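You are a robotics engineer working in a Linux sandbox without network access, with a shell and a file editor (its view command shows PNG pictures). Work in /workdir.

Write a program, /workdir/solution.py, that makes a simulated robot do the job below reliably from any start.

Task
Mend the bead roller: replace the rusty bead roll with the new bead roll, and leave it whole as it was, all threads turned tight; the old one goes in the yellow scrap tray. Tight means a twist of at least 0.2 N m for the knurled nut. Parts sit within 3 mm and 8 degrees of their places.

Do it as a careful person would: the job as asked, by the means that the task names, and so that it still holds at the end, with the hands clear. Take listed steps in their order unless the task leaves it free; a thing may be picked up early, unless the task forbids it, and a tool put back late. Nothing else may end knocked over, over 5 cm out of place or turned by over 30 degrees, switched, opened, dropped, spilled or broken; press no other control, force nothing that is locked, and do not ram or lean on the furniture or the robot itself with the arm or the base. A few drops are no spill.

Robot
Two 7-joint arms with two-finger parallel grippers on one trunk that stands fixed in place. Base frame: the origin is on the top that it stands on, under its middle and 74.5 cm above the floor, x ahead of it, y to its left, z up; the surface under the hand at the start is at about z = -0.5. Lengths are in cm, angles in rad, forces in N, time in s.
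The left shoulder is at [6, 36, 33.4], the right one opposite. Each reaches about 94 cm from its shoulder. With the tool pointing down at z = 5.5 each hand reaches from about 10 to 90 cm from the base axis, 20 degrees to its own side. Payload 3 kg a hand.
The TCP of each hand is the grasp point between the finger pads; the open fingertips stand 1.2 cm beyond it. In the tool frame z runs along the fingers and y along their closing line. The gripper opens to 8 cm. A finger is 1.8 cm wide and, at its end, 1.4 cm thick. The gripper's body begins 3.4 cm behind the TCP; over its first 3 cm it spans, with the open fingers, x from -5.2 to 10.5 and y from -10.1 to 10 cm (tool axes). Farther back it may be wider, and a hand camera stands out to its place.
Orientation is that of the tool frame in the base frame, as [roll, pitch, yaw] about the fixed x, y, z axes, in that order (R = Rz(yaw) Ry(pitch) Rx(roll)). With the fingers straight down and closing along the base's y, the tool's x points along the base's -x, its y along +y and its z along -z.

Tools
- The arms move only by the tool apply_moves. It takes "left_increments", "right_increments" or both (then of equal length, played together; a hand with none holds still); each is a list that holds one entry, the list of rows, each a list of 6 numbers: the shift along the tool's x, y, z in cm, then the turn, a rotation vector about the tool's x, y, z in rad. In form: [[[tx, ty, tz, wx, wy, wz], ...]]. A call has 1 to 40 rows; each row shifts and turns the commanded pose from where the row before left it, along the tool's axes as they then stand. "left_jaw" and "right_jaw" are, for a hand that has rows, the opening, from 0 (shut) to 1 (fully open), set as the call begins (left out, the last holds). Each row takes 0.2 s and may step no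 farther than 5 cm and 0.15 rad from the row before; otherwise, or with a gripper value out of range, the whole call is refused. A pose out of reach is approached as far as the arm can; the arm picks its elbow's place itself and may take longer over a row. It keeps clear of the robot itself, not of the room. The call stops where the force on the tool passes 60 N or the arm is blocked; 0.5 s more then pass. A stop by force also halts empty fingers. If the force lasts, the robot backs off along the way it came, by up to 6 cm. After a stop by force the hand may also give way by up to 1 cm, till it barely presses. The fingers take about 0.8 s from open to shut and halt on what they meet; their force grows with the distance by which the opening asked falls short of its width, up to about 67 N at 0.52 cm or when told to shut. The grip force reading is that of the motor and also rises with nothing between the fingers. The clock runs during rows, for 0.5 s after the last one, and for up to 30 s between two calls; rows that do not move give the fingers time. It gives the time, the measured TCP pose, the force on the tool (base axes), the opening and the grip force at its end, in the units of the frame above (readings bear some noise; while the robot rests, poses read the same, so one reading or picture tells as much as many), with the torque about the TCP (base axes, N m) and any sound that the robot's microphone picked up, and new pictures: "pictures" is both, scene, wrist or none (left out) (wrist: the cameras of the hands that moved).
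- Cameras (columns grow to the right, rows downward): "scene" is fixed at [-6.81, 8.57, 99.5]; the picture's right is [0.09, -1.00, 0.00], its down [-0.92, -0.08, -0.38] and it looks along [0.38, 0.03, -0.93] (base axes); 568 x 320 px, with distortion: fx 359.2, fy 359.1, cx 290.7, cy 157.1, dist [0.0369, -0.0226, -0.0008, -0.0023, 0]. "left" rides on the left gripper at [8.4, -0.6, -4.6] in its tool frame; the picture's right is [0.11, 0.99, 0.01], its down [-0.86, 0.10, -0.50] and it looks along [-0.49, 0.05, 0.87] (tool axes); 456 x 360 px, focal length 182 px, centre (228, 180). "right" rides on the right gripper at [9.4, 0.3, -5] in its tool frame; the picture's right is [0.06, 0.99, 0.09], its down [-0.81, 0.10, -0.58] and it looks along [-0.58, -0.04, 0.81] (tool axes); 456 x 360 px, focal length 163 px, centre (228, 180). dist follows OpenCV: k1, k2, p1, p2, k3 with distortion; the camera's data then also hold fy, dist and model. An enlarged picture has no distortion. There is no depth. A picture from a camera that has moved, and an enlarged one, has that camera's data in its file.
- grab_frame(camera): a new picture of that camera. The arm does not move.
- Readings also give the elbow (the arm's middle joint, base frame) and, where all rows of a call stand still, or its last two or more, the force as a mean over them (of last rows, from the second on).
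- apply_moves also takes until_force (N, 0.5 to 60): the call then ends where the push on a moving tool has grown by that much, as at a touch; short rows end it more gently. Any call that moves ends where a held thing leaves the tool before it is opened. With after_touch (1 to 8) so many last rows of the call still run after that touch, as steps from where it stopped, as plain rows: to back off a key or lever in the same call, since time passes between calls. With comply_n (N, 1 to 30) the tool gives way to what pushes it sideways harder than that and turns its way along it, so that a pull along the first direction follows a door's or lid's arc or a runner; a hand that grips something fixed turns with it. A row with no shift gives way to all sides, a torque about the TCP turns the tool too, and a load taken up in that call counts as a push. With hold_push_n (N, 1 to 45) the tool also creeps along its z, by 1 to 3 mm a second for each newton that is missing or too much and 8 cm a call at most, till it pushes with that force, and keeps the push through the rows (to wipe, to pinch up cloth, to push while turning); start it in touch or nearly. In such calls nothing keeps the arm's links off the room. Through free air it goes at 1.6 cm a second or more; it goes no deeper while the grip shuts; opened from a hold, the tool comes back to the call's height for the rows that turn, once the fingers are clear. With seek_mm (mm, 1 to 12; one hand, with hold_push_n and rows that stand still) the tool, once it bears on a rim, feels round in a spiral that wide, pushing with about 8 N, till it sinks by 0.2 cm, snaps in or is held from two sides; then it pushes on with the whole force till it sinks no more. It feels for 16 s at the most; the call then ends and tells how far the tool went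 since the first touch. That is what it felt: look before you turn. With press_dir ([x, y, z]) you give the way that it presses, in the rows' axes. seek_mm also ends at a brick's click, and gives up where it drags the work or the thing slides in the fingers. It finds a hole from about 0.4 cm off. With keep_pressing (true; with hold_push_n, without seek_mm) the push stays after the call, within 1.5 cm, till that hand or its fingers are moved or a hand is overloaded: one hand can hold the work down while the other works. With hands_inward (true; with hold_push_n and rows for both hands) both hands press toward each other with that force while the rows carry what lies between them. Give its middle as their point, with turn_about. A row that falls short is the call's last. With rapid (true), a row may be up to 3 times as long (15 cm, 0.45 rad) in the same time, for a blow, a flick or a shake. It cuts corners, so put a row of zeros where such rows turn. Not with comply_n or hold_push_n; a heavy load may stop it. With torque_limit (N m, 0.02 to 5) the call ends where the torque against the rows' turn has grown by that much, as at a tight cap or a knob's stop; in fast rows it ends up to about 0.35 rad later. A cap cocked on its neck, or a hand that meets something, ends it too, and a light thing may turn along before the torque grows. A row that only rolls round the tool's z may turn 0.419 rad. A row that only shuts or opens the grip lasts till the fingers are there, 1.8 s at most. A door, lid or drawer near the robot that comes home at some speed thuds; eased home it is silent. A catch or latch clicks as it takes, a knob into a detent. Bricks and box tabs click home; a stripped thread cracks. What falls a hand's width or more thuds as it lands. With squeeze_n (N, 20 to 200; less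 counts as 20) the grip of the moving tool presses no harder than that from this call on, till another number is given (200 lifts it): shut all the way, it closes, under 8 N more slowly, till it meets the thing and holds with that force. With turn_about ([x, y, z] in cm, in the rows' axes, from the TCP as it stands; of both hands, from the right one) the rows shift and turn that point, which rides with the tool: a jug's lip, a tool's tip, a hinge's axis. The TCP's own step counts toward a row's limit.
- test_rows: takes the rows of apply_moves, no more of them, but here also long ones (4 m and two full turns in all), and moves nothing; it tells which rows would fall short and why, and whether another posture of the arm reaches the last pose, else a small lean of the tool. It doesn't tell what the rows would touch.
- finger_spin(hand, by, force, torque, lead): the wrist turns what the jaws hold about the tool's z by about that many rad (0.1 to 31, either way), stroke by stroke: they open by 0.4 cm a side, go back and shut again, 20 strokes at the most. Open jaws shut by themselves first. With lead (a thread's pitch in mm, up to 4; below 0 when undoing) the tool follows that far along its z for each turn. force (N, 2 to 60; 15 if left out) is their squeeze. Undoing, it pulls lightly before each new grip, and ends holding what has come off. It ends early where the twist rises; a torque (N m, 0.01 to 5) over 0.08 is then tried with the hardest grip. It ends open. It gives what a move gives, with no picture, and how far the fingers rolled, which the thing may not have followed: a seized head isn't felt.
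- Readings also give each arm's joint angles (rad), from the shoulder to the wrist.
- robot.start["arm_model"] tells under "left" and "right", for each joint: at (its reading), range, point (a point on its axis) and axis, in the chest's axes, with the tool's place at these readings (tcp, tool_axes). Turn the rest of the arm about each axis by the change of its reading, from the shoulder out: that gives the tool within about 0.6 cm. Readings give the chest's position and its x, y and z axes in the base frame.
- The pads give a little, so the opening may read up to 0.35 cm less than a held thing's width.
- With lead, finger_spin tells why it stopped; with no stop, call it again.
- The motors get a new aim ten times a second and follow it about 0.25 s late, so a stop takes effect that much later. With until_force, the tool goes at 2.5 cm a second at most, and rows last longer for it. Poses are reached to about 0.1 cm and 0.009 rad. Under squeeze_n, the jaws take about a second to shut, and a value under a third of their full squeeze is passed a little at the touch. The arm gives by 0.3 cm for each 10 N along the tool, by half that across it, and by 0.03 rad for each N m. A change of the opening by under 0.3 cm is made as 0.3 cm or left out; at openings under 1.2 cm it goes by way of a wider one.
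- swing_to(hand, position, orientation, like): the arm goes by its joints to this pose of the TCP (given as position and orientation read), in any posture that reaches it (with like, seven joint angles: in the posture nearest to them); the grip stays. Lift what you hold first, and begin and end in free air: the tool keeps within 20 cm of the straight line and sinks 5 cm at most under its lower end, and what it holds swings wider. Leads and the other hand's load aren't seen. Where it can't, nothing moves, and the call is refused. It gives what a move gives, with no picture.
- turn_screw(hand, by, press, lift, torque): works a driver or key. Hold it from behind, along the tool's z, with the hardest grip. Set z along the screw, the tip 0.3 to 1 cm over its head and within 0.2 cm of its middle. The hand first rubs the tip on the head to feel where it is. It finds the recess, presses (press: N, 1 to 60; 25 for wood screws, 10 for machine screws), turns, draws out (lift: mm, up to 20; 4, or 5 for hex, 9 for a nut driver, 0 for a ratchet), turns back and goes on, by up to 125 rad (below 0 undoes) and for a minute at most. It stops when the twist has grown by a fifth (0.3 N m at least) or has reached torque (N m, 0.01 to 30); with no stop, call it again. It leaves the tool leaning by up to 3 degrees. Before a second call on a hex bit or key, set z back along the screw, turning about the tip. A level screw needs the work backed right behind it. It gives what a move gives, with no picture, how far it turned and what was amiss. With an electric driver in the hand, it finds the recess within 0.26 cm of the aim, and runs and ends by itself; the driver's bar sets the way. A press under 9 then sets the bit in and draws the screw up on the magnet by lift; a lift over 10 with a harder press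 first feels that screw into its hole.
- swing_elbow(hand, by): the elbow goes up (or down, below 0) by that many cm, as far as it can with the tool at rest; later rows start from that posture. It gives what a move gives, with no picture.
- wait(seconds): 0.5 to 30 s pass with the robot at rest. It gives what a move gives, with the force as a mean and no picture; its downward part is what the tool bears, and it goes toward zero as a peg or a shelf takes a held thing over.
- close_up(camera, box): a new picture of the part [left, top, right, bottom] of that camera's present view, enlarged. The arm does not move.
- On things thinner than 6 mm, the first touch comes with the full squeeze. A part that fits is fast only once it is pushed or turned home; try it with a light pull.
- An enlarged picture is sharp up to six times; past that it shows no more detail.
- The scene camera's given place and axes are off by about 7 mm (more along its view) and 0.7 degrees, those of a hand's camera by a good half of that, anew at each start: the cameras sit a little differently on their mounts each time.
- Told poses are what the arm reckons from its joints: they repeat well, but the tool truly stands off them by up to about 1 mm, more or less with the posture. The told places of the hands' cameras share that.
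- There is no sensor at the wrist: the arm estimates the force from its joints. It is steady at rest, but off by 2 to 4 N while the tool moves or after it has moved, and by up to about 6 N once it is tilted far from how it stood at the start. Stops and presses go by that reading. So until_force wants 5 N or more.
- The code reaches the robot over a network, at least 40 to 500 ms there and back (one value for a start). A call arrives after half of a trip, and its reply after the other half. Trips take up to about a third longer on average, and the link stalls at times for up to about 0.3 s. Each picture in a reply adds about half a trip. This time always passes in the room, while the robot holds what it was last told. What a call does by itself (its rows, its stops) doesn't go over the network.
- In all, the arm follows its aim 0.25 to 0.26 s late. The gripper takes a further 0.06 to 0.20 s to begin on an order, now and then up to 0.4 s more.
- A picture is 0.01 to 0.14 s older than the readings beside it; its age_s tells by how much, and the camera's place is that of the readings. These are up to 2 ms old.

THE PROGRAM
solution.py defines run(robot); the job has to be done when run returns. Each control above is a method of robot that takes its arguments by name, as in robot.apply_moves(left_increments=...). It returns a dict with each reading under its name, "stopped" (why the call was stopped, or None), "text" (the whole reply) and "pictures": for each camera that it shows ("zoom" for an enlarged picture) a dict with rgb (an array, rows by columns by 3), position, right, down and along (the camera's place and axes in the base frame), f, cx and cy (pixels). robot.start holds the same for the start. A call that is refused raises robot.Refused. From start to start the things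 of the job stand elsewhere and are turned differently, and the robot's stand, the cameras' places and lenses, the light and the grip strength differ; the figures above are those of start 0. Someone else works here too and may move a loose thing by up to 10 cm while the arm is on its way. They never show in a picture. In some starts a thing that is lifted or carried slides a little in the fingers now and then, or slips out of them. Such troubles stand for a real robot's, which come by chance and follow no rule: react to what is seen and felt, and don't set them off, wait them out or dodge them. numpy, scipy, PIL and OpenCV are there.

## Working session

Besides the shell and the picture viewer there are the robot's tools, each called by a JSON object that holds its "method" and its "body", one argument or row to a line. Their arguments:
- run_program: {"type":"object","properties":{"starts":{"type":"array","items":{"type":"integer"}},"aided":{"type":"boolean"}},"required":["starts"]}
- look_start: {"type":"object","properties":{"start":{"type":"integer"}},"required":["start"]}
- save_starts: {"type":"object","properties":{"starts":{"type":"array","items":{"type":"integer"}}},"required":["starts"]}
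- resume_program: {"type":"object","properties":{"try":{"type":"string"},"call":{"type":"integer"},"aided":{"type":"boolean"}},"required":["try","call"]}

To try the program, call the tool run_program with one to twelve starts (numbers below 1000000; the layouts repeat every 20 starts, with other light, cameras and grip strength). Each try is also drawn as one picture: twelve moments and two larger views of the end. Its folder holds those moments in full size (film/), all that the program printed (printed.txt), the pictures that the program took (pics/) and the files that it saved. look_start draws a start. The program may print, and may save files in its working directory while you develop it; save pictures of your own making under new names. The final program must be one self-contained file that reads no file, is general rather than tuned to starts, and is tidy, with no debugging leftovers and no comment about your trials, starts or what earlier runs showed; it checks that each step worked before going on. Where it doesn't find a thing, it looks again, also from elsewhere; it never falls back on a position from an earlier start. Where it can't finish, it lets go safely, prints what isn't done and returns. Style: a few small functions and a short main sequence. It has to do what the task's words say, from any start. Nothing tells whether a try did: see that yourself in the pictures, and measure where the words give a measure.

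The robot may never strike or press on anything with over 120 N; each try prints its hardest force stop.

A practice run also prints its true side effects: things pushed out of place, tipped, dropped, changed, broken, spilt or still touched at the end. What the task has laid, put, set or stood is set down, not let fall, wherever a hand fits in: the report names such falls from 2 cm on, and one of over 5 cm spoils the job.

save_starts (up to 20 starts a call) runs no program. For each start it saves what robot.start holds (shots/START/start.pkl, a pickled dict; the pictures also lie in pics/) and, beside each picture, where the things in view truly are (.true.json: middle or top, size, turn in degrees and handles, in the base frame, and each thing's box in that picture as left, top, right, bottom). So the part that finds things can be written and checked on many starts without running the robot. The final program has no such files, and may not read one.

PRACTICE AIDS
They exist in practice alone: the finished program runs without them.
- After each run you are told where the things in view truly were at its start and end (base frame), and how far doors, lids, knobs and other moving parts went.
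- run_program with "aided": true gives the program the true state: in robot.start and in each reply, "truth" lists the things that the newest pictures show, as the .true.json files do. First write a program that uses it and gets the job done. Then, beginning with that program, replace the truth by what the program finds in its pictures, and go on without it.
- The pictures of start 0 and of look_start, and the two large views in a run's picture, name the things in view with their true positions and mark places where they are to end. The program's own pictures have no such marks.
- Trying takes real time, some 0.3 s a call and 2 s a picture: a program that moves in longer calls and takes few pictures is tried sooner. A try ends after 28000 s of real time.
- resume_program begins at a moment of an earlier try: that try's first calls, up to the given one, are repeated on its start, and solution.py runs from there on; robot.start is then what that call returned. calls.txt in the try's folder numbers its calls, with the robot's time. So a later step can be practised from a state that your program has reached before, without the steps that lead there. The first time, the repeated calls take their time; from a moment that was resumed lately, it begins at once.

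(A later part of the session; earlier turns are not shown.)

```bash
cd /workdir && ls dev dev/src runs && wc -l dev/src/* && cat dev/src/1_*.py dev/src/2_*.py
```

```text
dev:
base.py
build.py
calib.py
collect.py
data.py
debug.py
edit.py
errs.py
geom.py
lg.py
mont.py
replay.py
src
src_v1
truths.py
util.py
v_arm0.py
v_core.py

dev/src:
1_shapes.py
2_pictures.py
3_arm.py
4_scene.py
5_moves.py
6_steps.py

runs:
002_start0
003_start0
004_start0
005_start0
006_start0
007_start0
008_start0
009_start0
011_start0
011_start2
011_start3
011_start5
012_start1
012_start10
012_start11
012_start15
012_start16
012_start17
012_start18
012_start2
012_start3
012_start6
012_start7
012_start9
013_start0
014_start0
014_start1
014_start2
014_start3
015_start2
016_start2
017_start2
018_start0
018_start10
018_start4
018_start5
018_start6
018_start7
018_start8
018_start9
019_start9
  300 dev/src/1_shapes.py
  205 dev/src/2_pictures.py
  111 dev/src/3_arm.py
  208 dev/src/4_scene.py
  144 dev/src/5_moves.py
  362 dev/src/6_steps.py
 1330 total
"""Mend the bead roller: take it apart, scrap the rusty roll, fit the new one and put it together again.

Every thing has a shape of convex pieces. It is found by its colour and measured by laying the edges of that shape
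on the pictures of the hand cameras. Lengths are in cm, angles in rad.
"""
import contextlib
import itertools
from functools import cached_property

import cv2
import numpy as np
from scipy.spatial import ConvexHull, cKDTree
from scipy.spatial.transform import Rotation


class Trouble(Exception):
    """A step has not worked."""


# ---------------------------------------------------------------- poses

def pose(at=(0, 0, 0), turn=(0, 0, 0)):
    """A 4x4 pose from a place and a rotation vector or matrix."""
    T = np.eye(4)
    T[:3, :3] = turn if np.ndim(turn) == 2 else cv2.Rodrigues(np.array(turn, float))[0]
    T[:3, 3] = at
    return T


def level(at, yaw):
    return pose(at, (0, 0, yaw))


def pointing(at, yaw, pitch=0.0):
    """A hand pose with the fingers down. The camera is on the side that yaw points to; pitch raises that side."""
    return level(at, yaw) @ pose(turn=(np.pi, 0, 0)) @ pose(turn=(0, pitch, 0))


def raised(T, by):
    return pose((0, 0, by)) @ T


def drawn_back(hand, by):
    return hand @ pose((0, 0, -by))


def inv(T):
    return np.linalg.inv(T)


def apply(T, points):
    """The points as moved by a pose, or by each of many poses."""
    shift = T[:3, 3] if T.ndim == 2 else T[:, None, :3, 3]
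    return np.asarray(points, float) @ np.swapaxes(T[..., :3, :3], -1, -2) + shift


def place(T):
    return T[..., :3, 3]


def heading(T):
    return np.arctan2(T[..., 1, 0], T[..., 0, 0])


def lean(hand):
    """The angle between the fingers and straight down."""
    return np.arccos(np.clip(-hand[..., 2, 2], -1, 1))


def tilt(T):
    """The angle between a thing's own z and straight up."""
    return np.pi - lean(T)


def turn_of(T):
    return Rotation.from_matrix(T[:3, :3]).as_rotvec()


def norm(v):
    return np.linalg.norm(v, axis=-1)


def unit(v):
    return v / (norm(v)[..., None] + 1e-12)


def wrap(angle):
    return (angle + np.pi) % (2 * np.pi) - np.pi


# ---------------------------------------------------------------- shapes

class Solid:
    """A convex piece of a thing: its faces, and its edges with the two faces that meet there."""

    def __init__(self, points):
        self.points = np.array(points, float)
        hull = ConvexHull(self.points)
        faces = hull.equations
        self.faces = np.unique(faces.round(4), axis=0)
        i, k = np.nonzero(hull.neighbors > np.arange(len(faces))[:, None])
        j = hull.neighbors[i, k]
        bend = np.sum(faces[i, :3] * faces[j, :3], axis=1)
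        i, j, k, bend = (a[bend < 0.99999] for a in (i, j, k, bend))
        self.starts = self.points[hull.simplices[i, k - 1]]
        self.spans = self.points[hull.simplices[i, k - 2]] - self.starts
        self.sides, self.sharp = np.stack([faces[i], faces[j]]), bend < 0.75

    def outline(self, eye, spacing):
        """Points and directions along the edges that show from the eye."""
        front = (self.sides @ np.append(eye, 1) > 0).sum(axis=0)
        shown = (front == 1) | ((front == 2) & self.sharp)
        starts, spans = self.starts[shown], self.spans[shown]
        ends = np.cumsum(np.append(0, norm(spans)))
        along = np.arange(spacing / 2, ends[-1], spacing)
        n = np.searchsorted(ends, along) - 1
        return starts[n] + unit(spans[n]) * (along - ends[n])[:, None], unit(spans[n])

    def hides(self, eye, points, margin=0.01):
        height = self.faces[:, :3] @ eye + self.faces[:, 3] - margin
        rate = (points - eye) @ self.faces[:, :3].T + 1e-12
        t = -height / rate
        return np.where(rate < 0, t, 0).max(axis=1).clip(0) < np.where(rate > 0, t, 1).min(axis=1).clip(None, 1)

    def distance(self, points):
        return (points @ self.faces[:, :3].T + self.faces[:, 3]).max(axis=-1)

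    def skin(self, spacing):
        """Points spread over the surface."""
        low, high = self.points.min(axis=0), self.points.max(axis=0)
        grid = box(*[np.linspace(a, b, int((b - a) / spacing) + 2) for a, b in zip(low, high)])
        heights = grid @ self.faces[:, :3].T + self.faces[:, 3]
        depth = heights.max(axis=1)
        return (grid - depth[:, None] * self.faces[heights.argmax(axis=1), :3])[abs(depth) < spacing / 2]


def box(x, y, z):
    """All points with these coordinates; a single number stands for minus and plus that much."""
    return np.array(list(itertools.product(*[(-a, a) if np.isscalar(a) else a for a in (x, y, z)])), float)


def prism(xs, section):
    return np.array([(x, y, z) for x in xs for y, z in section], float)


def upright(profile, x=0.0, y=0.0):
    """Points of a turned piece, from (height, radius) pairs."""
    angles = np.linspace(0, 2 * np.pi, 36, endpoint=False)
    return np.array([(x + r * np.cos(a), y + r * np.sin(a), h) for h, r in profile for a in angles])


def lying(profile, z=0.0):
    return upright(profile, x=z)[:, ::-1]


def mirrored(pieces, axis=0):
    return pieces + [p * np.where(np.arange(3) == axis, -1, 1) for p in pieces]


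def hole(z, radius, x=0.0, y=0.0):
    """A thin disc that stands for the rim of a hole."""
    return upright([(z - 0.1, radius), (z + 0.015, radius)], x, y)


# The proportions of the things. Their size is measured in the pictures. A first piece is what others may lie on.
CHEEK = prism((4.3, 5.7), [(0.64, 1.2), (3, 1.2), (3, 5.7), (2.2, 8), (0.79, 8), (0.64, 7.85)])
FRAME = [box(10, 5.5, (0, 1.2))] + mirrored(mirrored([CHEEK, hole(1.2, 0.45, 8.6, 4.1)], 1) + [
    box((4.3, 5.7), 0.64, (1.2, 5.7)), lying([(0.6, 1.6), (3.5, 1.6)], 3),
    upright([(1.2, 0.8), (9.4, 0.8)], 8), upright([(9.4, 0.39), (10.85, 0.39), (11, 0.28)], 8)])
ROLL = [lying([(-3.5, 1.6), (3.5, 1.6)]), lying([(-0.45, 1.6), (-0.12, 1.85), (0.12, 1.85), (0.45, 1.6)]),
        lying([(-4.2, 0.8), (4.2, 0.8)]), lying([(-6, 0.52), (-5.9, 0.6), (5.9, 0.6), (6, 0.52)])]
KEEPER = [box(1.035, 1.36, (1.03, 2.39)), box(0.7, 0.56, (0, 1.03))] + mirrored([box((0.78, 1.035), 1.07, (0.35, 1))])
BAR = [box(9.6, 1.5, (0, 0.8))] + mirrored([hole(0.8, 0.45, 8)])
NUT = [upright([(0.4, 1.46), (1.4, 1.46)]), upright([(0, 0.8), (0.4, 0.8)]), hole(1.4, 0.4)]
REST = [box(7.5, 4, (0, 1.15))] + mirrored(
    [box((4.6, 5.6), 1.55, (1.15, 2.75))] + mirrored([box((4.6, 5.6), (0.72, 1.55), (2.75, 3.55))], 1))
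TRAY = ([box(9.6, 6.5, (0, 0.4))] + mirrored([box((9.2, 9.6), 6.5, (0, 3))])
        + mirrored([box(9.6, (6.1, 6.5), (0, 3))], 1))
LEAFLET = [prism((-21, 21), [(0, 0), (19.3, 0), (12.35, 26.5)])]
TRUNK = [upright([(0, 7), (100, 7)])] + mirrored([upright([(0, 8.5), (45, 10)], 6, 36)], 1)
STUD_LENGTH, PITCH = 0.8, 0.125

# The hand in tool axes. A finger's y counts from the face of its pad.
PAD, TIP = 0.28, 1.2
FINGER = [Solid(p) for p in (
    box(0.868, (0, 0.935), (-0.52, 1.01)),
    prism((-0.84, 0.84), [(0.9, -0.52), (1.447, -0.52), (1.447, 0.9), (0.9, 1.01)]),
    np.vstack([box(0.84, (0.776, 1.569), [-0.52]), box(1.11, (1.934, 2.7), [-2.57])]))]
KNUCKLE = [Solid(box(1.15, (1.1, 2.75), (-3.6, -2)))]
PALM = [Solid(np.vstack([box(1.5, 10.1, [-3.4]), box(2.3, 10.3, (-5, -10))]))]
FITTINGS = [Solid(p) for p in (
    box((-5.2, -2.3), 1.4, (-8, -3.8)), np.vstack([box((8, 9.6), 1.5, [-3.8]), box((6.7, 10.9), 1.6, (-5, -7.5))]),
    np.vstack([box([7], 0.7, (-5.5, -7)), box([2], 0.7, (-8, -9.5))]))]
WRIST = Solid(upright([(-10, 6), (-28, 6)]))
FINGER_SKIN = np.vstack([s.skin(0.5) for s in FINGER + KNUCKLE] + [box((-0.8, 0, 0.8), (0, 0.7, 1.4), [TIP])])
HAND_SKIN = np.vstack([s.skin(0.9) for s in PALM + FITTINGS] + [WRIST.skin(3)])


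class Thing:
    """A thing with its shape, and its pose on whatever carries it: the frame, a hand or the table.

    tilts: the turns, from upright, in which it may come to lie.
    """
    grounds = {"mat", "known"}

    def __init__(self, name, colour, pieces, tilts=()):
        self.name, self.colour = name, colour
        self.carrier = self.local = None
        self.reshape(pieces)
        self.lies = [self.resting(pose(turn=turn)) for turn in ((0, 0, 0), *tilts)]

    def reshape(self, pieces):
        self.solids, self.points = [Solid(p) for p in pieces], np.vstack(pieces)
        self.corners = box(*zip(self.points.min(axis=0), self.points.max(axis=0)))
        self.bounds, self.middle = Solid(self.corners), self.corners.mean(axis=0)
        self.span = np.ptp(self.points, axis=0).max()
        self.small = self.span < 5
        self.skin = np.vstack([s.skin(self.span / 15) for s in self.solids])

    def stretch(self, factors):
        self.reshape([s.points * factors for s in self.solids])

    def resting(self, T):
        """The pose that is turned like T, with the thing's middle over the origin and its lowest point at zero."""
        return pose(-np.append(apply(T, self.middle)[:2], apply(T, self.points)[:, 2].min())) @ T

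    @property
    def lost(self):
        return self.local is None or isinstance(self.carrier, Thing) and self.carrier.lost

    @property
    def pose(self):
        return self.carrier.pose @ self.local if self.carrier else self.local

    def put(self, T, carrier=None):
        self.carrier, self.local = carrier, inv(carrier.pose) @ T if carrier else T

    def marks(self):
        """Points that should show the thing's colour, and points round it that should show the ground."""
        x, y, z = self.corners[0] - np.array([1, 1, 0]) * (0.8 + self.span / 30)
        along = np.linspace(-1, 1, 10)
        return (self.skin[np.arange(80) * 7919 % len(self.skin)] * (0.9, 0.9, 1),
                np.vstack([box(x * along, y, [z]), box(x, y * along, [z])]))

    def gaps(self, points):
        """How far each of the points of the base frame is from the thing."""
        points = apply(inv(self.pose), points)
        gaps = self.bounds.distance(points)
        near = gaps < 3
        gaps[near] = np.min([solid.distance(points[near]) for solid in self.solids], axis=0)
        return gaps


class Leaflet(Thing):
    def marks(self):
        """It hides the ground behind it, so it is told by its front edge alone."""
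        along = np.linspace(-20, 20, 20)
        return box(along, (1.2, 2), [1]), np.vstack([box(along, [-2], [0]), box((-25, -23, 23, 25), (0, 1, 2), [0])])

    def resting(self, T):
        return T


class Part(Thing):
    """A thing that has a seat on the frame.

    depth: how far it slides down into the seat. width: what the jaws span. grips: hand poses in its own axes.
    turns: the turns that leave it looking the same.
    """
    grounds = {"mat", "known", "wood", "brass", "teal"}

    def __init__(self, name, colour, pieces, seat, depth, width, grips, tilts, turns=(pose(),)):
        super().__init__(name, colour, pieces, tilts)
        self.seat, self.depth, self.width, self.grips, self.turns = pose(seat), depth, width, grips, turns
        self.squeeze = 30 if self.small else 45


def make_parts(size):
    """The nuts, the bar, the keepers and the rolls of a roller of this size."""
    def sized(pieces, seat, depth, width):
        return [p * size for p in pieces], np.multiply(seat, size), depth * size, width * size

    def from_above(tip_height):
        return [pointing((0, 0, tip_height + TIP), yaw) for yaw in (0, np.pi)]

    spins = [level((0, 0, 0), yaw) for yaw in np.arange(12) * np.pi / 6]
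    rolls = [spin @ pose(turn=(a, 0, 0)) for spin in spins[::6] for a in np.arange(40) * np.pi / 20]
    on_barrel = [pointing((x * size, 0, 0), 0, pitch) @ pose((0, 0, -PAD))
                 for x in (1.65, -1.65, 2.5, -2.5) for pitch in (0, 0.15, 0.3, 0.45, 0.6)]
    leaning = [(0, pitch, 0) for pitch in (0.15, 0.35, 0.6)]
    toppled = [(0, np.pi / 2, 0), (0, np.pi, 0)]
    on_a_side = [(roll, 0, 0) for roll in (np.pi / 2, 1.17, 0.6)]
    nuts = [Part("knurled nut", "brass", *sized(NUT, (x, 0, 10.2), STUD_LENGTH, 2.9), from_above(0.35)[:1], toppled,
                 spins) for x in (8, -8)]
    bar = Part("bridge bar", "teal", *sized(BAR, (0, 0, 9.4), 1.6, 3), from_above(0.2), leaning + on_a_side[:1])
    keepers = [Part("keeper", "brass", *sized(KEEPER, (x, 0, 7), 1, 2.8), from_above(size + 0.35), toppled + on_a_side)
               for x in (5, -5)]
    old, new = (Part(name, colour, *sized(ROLL, (0, 0, 6.3), 2.5, 3.2), on_barrel, leaning, rolls)
                for name, colour in (("rusty roll", "rust"), ("new roll", "grey")))
    return nuts, bar, keepers, old, new


# ---------------------------------------------------------------- pictures

# Logarithms of red and of blue over green, less those of the mat in the same picture.
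COLOURS = {"mat": (0, 0), "grey": (0.15, 0.06), "teal": (-0.12, 0.12), "brass": (0.36, -0.45), "wood": (0.32, -0.13),
           "rust": (0.6, -0.2)}
LABELS = [*COLOURS, "known", "unseen"]
AHEAD, ASIDE = np.arange(4, 74), np.arange(-56, 66)
TABLE = box(AHEAD, ASIDE, [0])


def sample(image, pixels):
    return cv2.remap(image, pixels.astype(np.float32), None, cv2.INTER_LINEAR, borderMode=cv2.BORDER_REPLICATE)


def hidden(points, things, margin):
    """Which of the points lie behind one of the things; all in the camera's axes."""
    behind = np.zeros(len(points), bool)
    for solids, T in things:
        for solid in solids:
            behind |= solid.hides(place(inv(T)), apply(inv(T), points), margin)
    return behind


def jaws(opening):
    return [level((0, 0, 0), yaw) @ pose((0, opening / 2, 0)) for yaw in (0, np.pi)]


class View:
    """A picture from a hand's camera. Its colours are read from itself, its edges from its zoom."""

    def __init__(self, picture, arm):
        self.rgb, self.arm, self.opening = np.asarray(picture["rgb"]), arm, arm.opening
        axes = np.column_stack([picture[k] for k in ("right", "down", "along")])
        self.told = pose(picture["position"], Rotation.from_matrix(axes).as_matrix())
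        arm.told_mounts.append(inv(arm.pose) @ self.told)
        self.f, self.centre = picture["f"], np.array([picture["cx"], picture["cy"]]) - 0.5
        self.size = np.array(self.rgb.shape[1::-1])
        self.tone = np.sqrt(cv2.GaussianBlur(self.rgb.astype(np.float32), (0, 0), 0.7) + 4)
        self.zoom = self

    @property
    def hand(self):
        return self.told @ inv(np.mean(self.arm.told_mounts, axis=0))

    @property
    def from_base(self):
        return inv(self.hand @ self.arm.mount)

    def pixels(self, points):
        """Where points that are given in the camera's axes lie in the picture."""
        return self.centre + self.f * points[..., :2] / points[..., 2:].clip(1e-3)

    def holds(self, pixels):
        return np.all((pixels > 3) & (pixels < self.size - 4), axis=-1)

    def own_hand(self, mount):
        """The fingers, and the rest of the hand, in the camera's axes."""
        fingers = [inv(mount) @ jaw for jaw in jaws(self.opening)]
        return [(FINGER, T) for T in fingers], [(KNUCKLE, T) for T in fingers] + [(PALM, inv(mount))]

    def pick(self, image, points, outside):
        """What an image of this view's size has at these points of the base frame."""
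        pixels = self.pixels(apply(self.from_base, points))
        column, row = np.moveaxis(pixels.round().clip(0, self.size - 1).astype(int), -1, 0)
        values = image[row, column]
        values[~self.holds(pixels)] = outside
        return values

    def painted(self, labels, things, label):
        """The labels, with that one over the things, which are given in the camera's axes."""
        labels, value = labels.copy(), LABELS.index(label)
        for solids, T in things:
            for solid in solids:
                points = apply(T, np.vstack([solid.starts + t * solid.spans for t in np.linspace(0, 1, 12)]))
                if (points[:, 2] > 0.5).any():
                    rim = cv2.convexHull(self.pixels(points[points[:, 2] > 0.5]).astype(np.int32))
                    cv2.polylines(cv2.fillConvexPoly(labels, rim, value), [rim], True, value, 5)
        return labels

    @cached_property
    def labels(self):
        """For each pixel the number of the nearest of the COLOURS. The hand and what it holds are left out."""
        logs = np.log(cv2.medianBlur(self.rgb, 3) + 8.0)
        hues = logs[..., ::2] - logs[..., 1:2]
        table = self.pick(hues, TABLE[::3], 0)
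        green = np.vstack([table[table.sum(axis=1) < -0.1], [(-0.25, -0.18)]])
        mat = green[cKDTree(green).query_ball_point(green, 0.05, return_length=True).argmax()]
        labels = norm(hues[:, :, None] - mat - list(COLOURS.values())).argmin(axis=2).astype(np.uint8)
        load = [(self.arm.load.solids, inv(self.arm.mount) @ self.arm.load.local)] if self.arm.load else []
        return self.painted(labels, itertools.chain(load, *self.own_hand(self.arm.mount)), "unseen")

    def shows(self, colours, points, labels=None):
        """Which of the points of the base frame have one of these colours, and which have any."""
        found = self.pick(self.labels if labels is None else labels, points, LABELS.index("unseen"))
        return np.isin(LABELS, list(colours))[found], found < len(COLOURS)


def colour_scores(labels, thing, poses):
    """For each pose, how well the thing would cover a patch of its colour that ends at its foot, in these views."""
    inner, around = (apply(poses, points) for points in thing.marks())
    coloured, in_view = np.sum([view.shows([thing.colour], inner, labels[view]) for view in labels], axis=(0, 3))
    ground = np.any([view.shows(thing.grounds - {thing.colour}, around, labels[view])[0] for view in labels], axis=0)
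    return coloured / np.maximum(in_view + 10, 60) * ground.mean(axis=1) ** 2


def colour_votes(view, colour, points, things):
    """For each of the points in plain view, whether it has the colour. Points and things are in the camera's axes."""
    coloured, in_view = view.shows([colour], apply(inv(view.from_base), points[~hidden(points, things, 0)]))
    return coloured[in_view]


def edge_scores(view, things, moves, width):
    """For each move in the base frame, how well the edges of things[0] would then lie on contrast in the picture."""
    points, normals = edge_points(view, things, 0)
    if not len(points):
        return np.zeros(len(moves))
    seen = apply(things[0][1], points)
    across = normals * np.maximum(1, width * view.f / seen[:, 2:])
    pixels = view.pixels(apply(view.from_base @ moves @ inv(view.from_base), seen))
    contrast = norm(sample(view.tone, pixels + across) - sample(view.tone, pixels - across))
    return np.sum(np.minimum(contrast, 2) * view.holds(pixels), axis=1)


def edge_points(view, things, which, step=5):
    """The visible edge points of things[which] in its own axes, and their normals in the picture.

    things: (solids, pose in the camera's axes) for everything that may be in the way.
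    """
    solids, T = things[which]
    eye = place(inv(T))
    found = [s.outline(eye, step * norm(eye - s.points.mean(axis=0)) / view.f) for s in solids]
    points, ways = (np.concatenate(a) for a in zip(*found))
    owner = np.repeat(np.arange(len(solids)), [len(p) for p, _ in found])
    seen = apply(T, points)
    keep = view.holds(view.pixels(seen))
    for n, solid in enumerate(solids):
        test = keep & (owner != n)
        keep[test] = ~solid.hides(eye, points[test])
    keep[keep] = ~hidden(seen[keep], things[:which] + things[which + 1:], -0.03)
    way = unit(view.pixels(apply(T, points[keep] + 0.01 * ways[keep])) - view.pixels(seen[keep]))
    return points[keep], way[:, ::-1] * [1, -1]


def nearest_edges(view, pixels, normals, reach):
    """For each pixel, how far along its normal the picture has an edge, and how much to trust it."""
    steps = np.arange(-np.ceil(reach) - 1.5, np.ceil(reach) + 2, 0.5)
    line = pixels[:, None] + steps[:, None] * normals[:, None]
    side = normals[:, None, ::-1] * [1, -1]
    tone = np.mean([sample(view.tone, line + a * side) for a in (-2, -1, 0, 1, 2)], axis=0)
    slope = norm(tone[:, 2:] - tone[:, :-2])
    before, here, after = slope[:, :-2], slope[:, 1:-1], slope[:, 2:]
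    merit = np.sqrt(here) * ((here >= before) & (here > after)) * np.exp(-(steps[2:-2] / reach) ** 2)
    best = np.arange(len(pixels)), merit.argmax(axis=1)
    fine = (before[best] - after[best]) / np.minimum(before[best] - 2 * here[best] + after[best], -1e-6)
    return steps[2:-2][best[1]] + fine.clip(-1, 1) / 4, (merit[best] > 0) * np.clip(here[best] / 0.25 - 0.4, 0, 1)


def edge_votes(view, things, which):
    """For each point on a thing's edges, how far the picture bears it out, from zero to one."""
    points, normals = edge_points(view, things, which)
    if not len(points):
        return []
    seen = apply(things[which][1], points)
    slack = max(1.0, 0.05 * view.f / np.median(seen[:, 2]))
    gaps, trust = nearest_edges(view, view.pixels(seen), normals, 3 * slack)
    return (abs(gaps) < slack) * np.minimum(2 * trust, 1)


def share(votes, if_none):
    votes = np.concatenate(votes)
    return (votes.sum() + 3 * if_none) / (len(votes) + 3)


def match(views, scene, leeway, reaches):
    """The changes to a scene that lay its edges on those in the pictures.

    scene(changes, view) gives the things to fit and the things that only hide them, in the camera's axes.
    leeway tells how large each change is likely to be; reaches are the search widths of the rounds.
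    """
    basis = np.diag(leeway)[np.flatnonzero(leeway)]
    x = np.zeros(len(basis))
    for reach in reaches:
        found = []
        for view in views:
            fitted, hiding = scene(x @ basis, view)
            nudged = [scene(x @ basis + 1e-3 * change, view)[0] for change in basis]
            for n, (_, T) in enumerate(fitted):
                points, normals = edge_points(view, fitted + hiding, n)
                if len(points):
                    width = max(1.5, reach * view.f / np.median(apply(T, points)[:, 2]))
                    pixels = view.pixels(apply(T, points))
                    moved = np.array([view.pixels(apply(other[n][1], points)) - pixels for other in nudged])
                    found.append((np.sum(moved * normals, axis=2).T * 1e3, np.full(len(points), width / 3),
                                  *nearest_edges(view, pixels, normals, width)))
        if not found:
            break
        slopes, spread, gaps, trust = (np.concatenate(a) for a in zip(*found))
        step = np.zeros(len(x))
        for _ in range(8):
            weighed = slopes.T * trust / (spread ** 2 + (gaps - slopes @ step) ** 2) / 4
            step = np.linalg.solve(weighed @ slopes + np.eye(len(x)), weighed @ gaps - x)
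        x += step
    return x @ basis
```

```bash
cd /workdir && cat dev/src/3_*.py dev/src/4_*.py
```

```text
# ---------------------------------------------------------------- arms

STILL = [0.0] * 6
# Places from which a hand overlooks the table. At the first it is out of the other arm's way.
LOOKOUTS = {"right": [(42, -48, 38), (36, 2, 33), (42, -32, 33)], "left": [(38, 56, 35), (38, 28, 33)]}


class Arm:
    def __init__(self, robot, name):
        self.robot, self.name, self.load = robot, name, None
        self.side = 1 if name == "left" else -1
        self.shoulder = np.add(robot.start["arm_model"][name]["point"][0], robot.start["chest position"])
        self.lookouts = [pointing(at, np.pi, 0.3) for at in LOOKOUTS[name]]
        self.note(robot.start)
        self.told_mounts, self.finger_views, self.beyond_reach = [], [], []
        self.lens = View(robot.start["pictures"][name], self)
        self.mount = self.told_mounts[0]

    def note(self, reply):
        turn = Rotation.from_euler("xyz", reply[f"{self.name}_orientation"])
        self.pose = pose(reply[f"{self.name}_position"], turn.as_matrix())
        self.opening, self.joints = reply[f"{self.name}_gripper_width"], reply[f"{self.name}_joint angles"]
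        self.stopped = reply.get("stopped") or ""

    def wrist(self, hand):
        """Where the wrist is, from the shoulder, at this pose of the hand."""
        return place(drawn_back(hand, 21)) - self.shoulder

    def bearing(self, hand):
        return np.arctan2(self.wrist(hand)[..., 1], self.wrist(hand)[..., 0])

    def twist(self, hand):
        """How far the last joint stands from the middle of its range at this pose of the hand."""
        return wrap(heading(hand) - self.bearing(hand) - np.pi + self.side * np.pi / 4)

    def strain(self, hand):
        """Zero where the arm has room to spare at this pose of the hand, and about one at the end of its range."""
        wrist = self.wrist(hand)
        excess = [(33 - norm(wrist[..., :2])) / 3, (norm(wrist) - 72) / 6, (-self.side * wrist[..., 1] - 66) / 4,
                  (abs(self.twist(hand)) + lean(hand) - 2.1) / 0.6]
        excess += [2 - norm(wrist - self.wrist(missed)) / 2 for missed in self.beyond_reach]
        return np.max(excess, axis=0).clip(0)

    def path(self, start, goal, stride=4.0, bow=0.0):
        """Hand poses from start to goal, turning the way that the wrist has room for. bow bends the line aside."""
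        a, b = place(start), place(goal)
        swing = self.twist(goal) - self.twist(start) + self.bearing(goal) - self.bearing(start)
        tip = turn_of(inv(level(a, swing) @ start) @ goal)
        aside = bow * unit(np.cross(b - a, (0, 0, 1)))
        n = int(np.ceil(max(np.hypot(norm(b - a), np.pi * bow) / stride, (abs(swing) + norm(tip)) / 0.145) - 1e-3))
        return [pose(a + t * (b - a) + np.sin(np.pi * t) * aside,
                     (level(a, t * swing) @ start @ pose(turn=t * tip))[:3, :3]) for t in np.arange(1, n + 1) / n]

    def play(self, rows, opening=None, **options):
        """Runs the rows, and tells whether they ran to their end."""
        if opening is not None:
            options[f"{self.name}_jaw"] = float(min(opening / 8, 1))
        for n in range(0, max(len(rows), 1), 40):
            self.note(self.robot.apply_moves(**{f"{self.name}_increments": [rows[n:n + 40] or [STILL]]}, **options))
            if self.stopped:
                break
        if self.load and (self.opening < 0.4 or "left the tool" in self.stopped):
            part = self.unload()
            part.put(None)
            raise Trouble(f"the {part.name} slipped out of the fingers")
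        return not self.stopped

    def unload(self, carrier=None):
        part, self.load = self.load, None
        part.put(part.pose, carrier)
        return part

    def follow(self, poses, **options):
        steps = [inv(a) @ b for a, b in zip([self.pose] + poses, poses)]
        return self.play([np.append(place(step), turn_of(step)).round(5).tolist() for step in steps], **options)

    def move(self, goal, stride=4.0, **options):
        return self.follow(self.path(self.pose, goal, stride), **options)

    def rise_to(self, height):
        if self.pose[2, 3] < height - 0.5:
            self.move(raised(self.pose, height - self.pose[2, 3]))

    def unwind(self):
        """If the shoulder has wound itself up, swings it back to its plain posture, high over the table."""
        if abs(self.joints[2]) > 1.5:
            here = self.pose
            self.rise_to(34)
            plain = [float(self.bearing(self.pose)), 0, 0, self.joints[3], 0, 1, self.joints[6]]
            with contextlib.suppress(self.robot.Refused):
                self.note(self.robot.swing_to(
                    hand=self.name, position=place(self.pose).tolist(), like=plain,
                    orientation=Rotation.from_matrix(self.pose[:3, :3]).as_euler("xyz").tolist()))
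            self.move(here)

    def look(self, points=None):
        """A picture, enlarged to these points if any are given."""
        if points is None:
            view = View(self.robot.grab_frame(camera=self.name)["pictures"][self.name], self)
        else:
            size = self.lens.size
            pixels = self.lens.pixels(apply(inv(self.pose @ self.mount), points)).clip(0, size)
            low, high = pixels.min(axis=0), pixels.max(axis=0)
            half = size / 2 * np.clip(max((high - low + 30) / size), 0.25, 1)
            middle = np.clip((low + high) / 2, half, size - half)
            part = [int(v) for v in (*(middle - half), *(middle + half))]
            view = View(self.robot.close_up(camera=self.name, box=part)["pictures"]["zoom"], self)
        self.pose = view.hand
        return view


# ---------------------------------------------------------------- what is where

# How far a thing is likely to be off: shift (3), turn (3), size, and length against width.
UNSIZED = (0.6, 0.6, 0.3, 0, 0, 0.08, 0.05, 0.03)
SHIFTED = (0.6, 0.6, 0.05, 0, 0, 0.08, 0, 0)
TUMBLED = (0.6, 0.6, 0.4, 0.12, 0.12, 0.12, 0, 0)
STANDING = (0.2, 0.2, 0.03, 0, 0, 0.03, 0, 0)
LOOSE = (0.3, 0.3, 0.06, 0.005, 0.03, 0.05, 0, 0)
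SEATED = (0.03, 0.03, 0.15, 0.005, 0.005, 0.03, 0, 0)
HELD = (0.15, 0.015, 0.15, 0.005, 0.05, 0.005, 0, 0)
WIDE, NEAR = (1, 0.8, 0.6, 0.45, 0.3, 0.2, 0.12, 0.08), (0.4, 0.3, 0.2, 0.12, 0.08)
BORNE_OUT = 0.75


def stretching(change):
    return 1 + change[6] + change[7] * np.array([1, -1, 0])


def spread(spots, yaws, T):
    """The pose T, turned by each of the yaws and shifted to each of the spots."""
    poses = np.tile([level((0, 0, 0), yaw) @ T for yaw in yaws], (len(spots), 1, 1))
    poses[:, :3, 3] += np.repeat(spots, len(yaws), axis=0)
    return poses


class Scene:
    """What is known about the arms and the things on the table."""

    def __init__(self, robot):
        self.arms = [Arm(robot, "right"), Arm(robot, "left")]
        self.at_work = self.arms[0]
        self.frame = Thing("bead roller", "teal", FRAME + [BAR[0] + (0, 0, 9.4)])
        self.tray = Thing("scrap tray", "brass", TRAY)
        self.rest = Thing("roll rest", "wood", REST)
        self.stands = [self.frame, self.tray, self.rest]
        self.things = self.stands + [Leaflet("leaflet", "grey", LEAFLET), Thing("trunk", "grey", TRUNK)]
        self.things[-1].put(pose())
        self.height, self.sized = 0.0, False
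        self.bare = np.zeros(len(TABLE), bool)

    def known(self, but=()):
        return [thing for thing in self.things if not thing.lost and thing not in but]

    def in_the_way(self, view, but=()):
        others = [(thing.solids, self.seen_pose(view, thing)) for thing in self.known(but)]
        return others + [*itertools.chain(*view.own_hand(view.arm.mount))]

    @staticmethod
    def seen_pose(view, thing):
        return inv(view.arm.mount) @ thing.local if thing.carrier is view.arm else view.from_base @ thing.pose

    def floor(self, points):
        """The points, set down on the table or on a plate that stands there."""
        points = points * (1, 1, 0) + (0, 0, self.height)
        for thing in set(self.stands) & set(self.known()):
            plate = thing.solids[0]
            over = plate.distance(apply(inv(thing.pose), points) * (1, 1, 0)) < 0.01
            points[over, 2] = apply(thing.pose, plate.points)[:, 2].max()
        return points

    def clearance(self, points, but=()):
        return min(points[:, 2].min() - self.height, *(thing.gaps(points).min() for thing in self.known(but)))

    def seat(self, part):
        return self.frame.pose @ part.seat

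    def over_seat(self, part):
        """How high the part stands over its seat, if it is in line with it."""
        off = inv(self.seat(part)) @ part.pose
        turned = min(norm(turn_of(off @ turn @ flip)) for turn in part.turns for flip in jaws(0))
        return off[2, 3] if norm(off[:2, 3]) < 0.3 and turned < (0.3 if part.small else 0.1) else np.inf

    def note_mat(self, view):
        """Marks where the view shows the bare mat."""
        points = TABLE + (0, 0, self.height)
        bare, in_view = view.shows(["mat"], points)
        seen = apply(view.from_base, points)
        in_view &= (bare | ~hidden(seen, self.in_the_way(view), 0.7)) & (norm(seen) < 2 * view.told[2, 3])
        self.bare[in_view] = bare[in_view]
        taken = cv2.medianBlur(np.uint8(self.bare).reshape(len(AHEAD), -1), 5).ravel() == 0
        self.room = cKDTree(TABLE[taken]).query(TABLE)[0]
        self.table = Solid((TABLE[self.room > 2.5, None] + box(2.5, 2.5, 99)).reshape(-1, 3))

    def spots_for(self, thing):
        """Where the thing may have come to lie: anywhere on the table, and a part also up on the frame."""
        spots = self.floor(TABLE[(TABLE % (1 + (thing.span > 14)) == 0).all(axis=1)])
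        spots = spots[self.table.distance(spots) < (3 if isinstance(thing, Part) else 0.6 * thing.corners[0, 1])]
        if not isinstance(thing, Part):
            return spots
        on_frame = spots[self.frame.gaps(spots) < 0.1]
        return np.vstack([spots] + [on_frame + (0, 0, z) for z in range(1, 11)])

    def guesses(self, views, thing):
        """The few poses that best explain those patches of the thing's colour that no known thing explains."""
        alike = [other for other in self.known([thing]) if other.colour == thing.colour]
        labels = {view: view.painted(view.labels, [(t.solids, self.seen_pose(view, t)) for t in alike], "known")
                  for view in views}
        spots, reach = self.spots_for(thing), thing.span / 6
        spots = spots[np.any([view.shows([thing.colour], spots + shift, labels[view])[0] for view in views
                              for shift in box((-reach, 0, reach), (-reach, 0, reach), [1])], axis=0)]
        yaws = np.arange(0, 2 * np.pi, 1.2 if thing.small else min(np.pi / 10, 5 / thing.span))
        batches = [spread(spots, yaws, lie) for lie in thing.lies[:1 if thing.small else 4]]
        poses = np.vstack(batches)
        merit = np.concatenate([colour_scores(labels, thing, batch) * 0.97 ** n for n, batch in enumerate(batches)])
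        for _ in range(4):
            if merit.max(initial=0) > 0.2:
                best = poses[merit.argmax()]
                merit[norm(place(poses) - place(best)) < 2.5] = 0
                yield best

    def snap(self, views, thing):
        """Slides and turns the thing to where its edges lie on the most contrast."""
        steps = np.linspace(-1, 1, 7 if thing.small else 13) * (0.8 + thing.span / 12)
        middle, yaws = apply(thing.pose, thing.middle * (0, 0, 1)), np.linspace(-0.3, 0.3, 5 if thing.small else 15)
        moves = spread(middle + box(steps, steps, [0]), yaws, pose(-middle))
        merit = sum(edge_scores(view.zoom, [(thing.solids, view.from_base @ thing.pose), *self.in_the_way(view, [thing])],
                                moves, (steps[1] - steps[0]) * 0.7) for view in views)
        thing.put(moves[merit.argmax()] @ thing.pose)

    def measure(self, views, thing, leeway, reaches=NEAR):
        """Fits the thing to the views, if their edges and colours bear it out. Gives how well they do, or zero."""
        centre = level(apply(thing.pose, thing.middle * (0, 0, thing.small)), heading(thing.pose))
        pivot = thing.local if isinstance(thing.carrier, Arm) else inv(centre) @ thing.pose
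        zooms = [view.zoom for view in views]
        around = {view: self.in_the_way(view, [thing]) for view in views + zooms}
        axes = {view: self.seen_pose(view, thing) @ inv(pivot) for view in around}

        def seen(change, view):
            return axes[view] @ pose(change[:3], change[3:6]) @ pivot @ np.diag([*stretching(change), 1])

        change = match(zooms, lambda change, view: ([(thing.solids, seen(change, view))], around[view]), leeway, reaches)
        edges = [edge_votes(view, [(thing.solids, seen(change, view)), *around[view]], 0) for view in zooms]
        colours = [colour_votes(view, thing.colour, apply(seen(change, view), thing.marks()[0]), around[view])
                   for view in views]
        merit = share(edges, 0) + 0.45 * share(colours, 1)
        if merit < BORNE_OUT:
            return 0
        thing.local = thing.local @ inv(pivot) @ pose(change[:3], change[3:6]) @ pivot
        if change[6]:
            thing.stretch(stretching(change))
        return merit

    def recognise(self, views, thing, guesses, leeway):
        """Puts the thing where it best fits the views, starting from the guesses. Tells whether it fits anywhere."""
        if thing.small:
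            spots = [place(guess) for guess in guesses]
            guesses = [T for lie in thing.lies for T in spread(spots, np.arange(10) * np.pi / 5, lie)]
        shape = [solid.points for solid in thing.solids]
        found = [(BORNE_OUT - 0.1, None, shape)]
        for guess in guesses:
            thing.put(guess)
            self.snap(views, thing)
            merit = self.measure(views, thing, leeway, WIDE)
            if isinstance(thing, Part):
                body = apply(thing.pose, np.vstack([thing.points, (thing.skin + thing.middle) / 2]))
                merit += min(0, self.clearance(body, [thing]) + 0.15)
            found.append((merit, thing.pose, [solid.points for solid in thing.solids]))
            if leeway[6]:
                thing.reshape(shape)
        _, best, shape = max(found, key=lambda option: option[0])
        thing.put(best)
        thing.reshape(shape)
        return not thing.lost


def calibrate_on_fingers(arm):
    """Finds how the camera truly sits on the hand, from where it sees the fingers."""
    views = arm.finger_views = arm.finger_views[-2:]

    def improved(mount, leeway, reaches):
        change = match(views, lambda change, view: view.own_hand(mount @ pose(change[:3], change[3:])), leeway, reaches)
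        return mount @ pose(change[:3], change[3:])

    def merit(mount):
        return share([edge_votes(view, sum(view.own_hand(mount), []), n) for view in views for n in (0, 1)], 0)

    steps = np.linspace(-1.2, 1.2, 7)
    tries = []
    for shift in sorted(box(steps, steps, 1.5 * steps), key=lambda shift: norm(shift * (1, 1, 0.7))):
        mount = improved(arm.mount @ pose(shift), [0.5] * 3 + [0] * 3, (0.3, 0.25, 0.2, 0.1))
        if merit(mount) > 0.3:
            tries.append(improved(mount, [0.5] * 3 + [0.004] * 3, (0.15, 0.1, 0.06, 0.04)))
            if merit(tries[-1]) > 0.7:
                break
    if max(map(merit, tries), default=0) < 0.5:
        raise Trouble(f"the {arm.name} camera does not show its fingers clearly")
    arm.mount = max(tries, key=merit)


def calibrate_on_frame(frame, arm, views):
    """Measures the size and height of the roller together with the camera's seat, from views all round it."""
    def changed(change):
        return arm.mount @ pose(change[:3], change[3:6]), frame.pose @ level(change[6:9], change[9])

    def model(change, view):
        mount, T = changed(change)
        fingers, hand = view.own_hand(mount)
        if view in arm.finger_views:
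            return fingers, hand
        sag = pose(change[11:].reshape(-1, 3)[views.index(view)])
        return [(frame.solids, inv(sag @ view.hand @ mount) @ T @ np.diag([1 + change[10]] * 3 + [1]))], fingers + hand

    leeway = [0.1] * 3 + [0.004] * 3 + [0.5, 0.5, 0.5, 0.03, 0.02] + [0.02] * 3 * len(views)
    change = match(arm.finger_views + views, model, leeway, NEAR + (0.05,))
    arm.mount, frame.local = changed(change)
    frame.stretch(1 + change[10])
```

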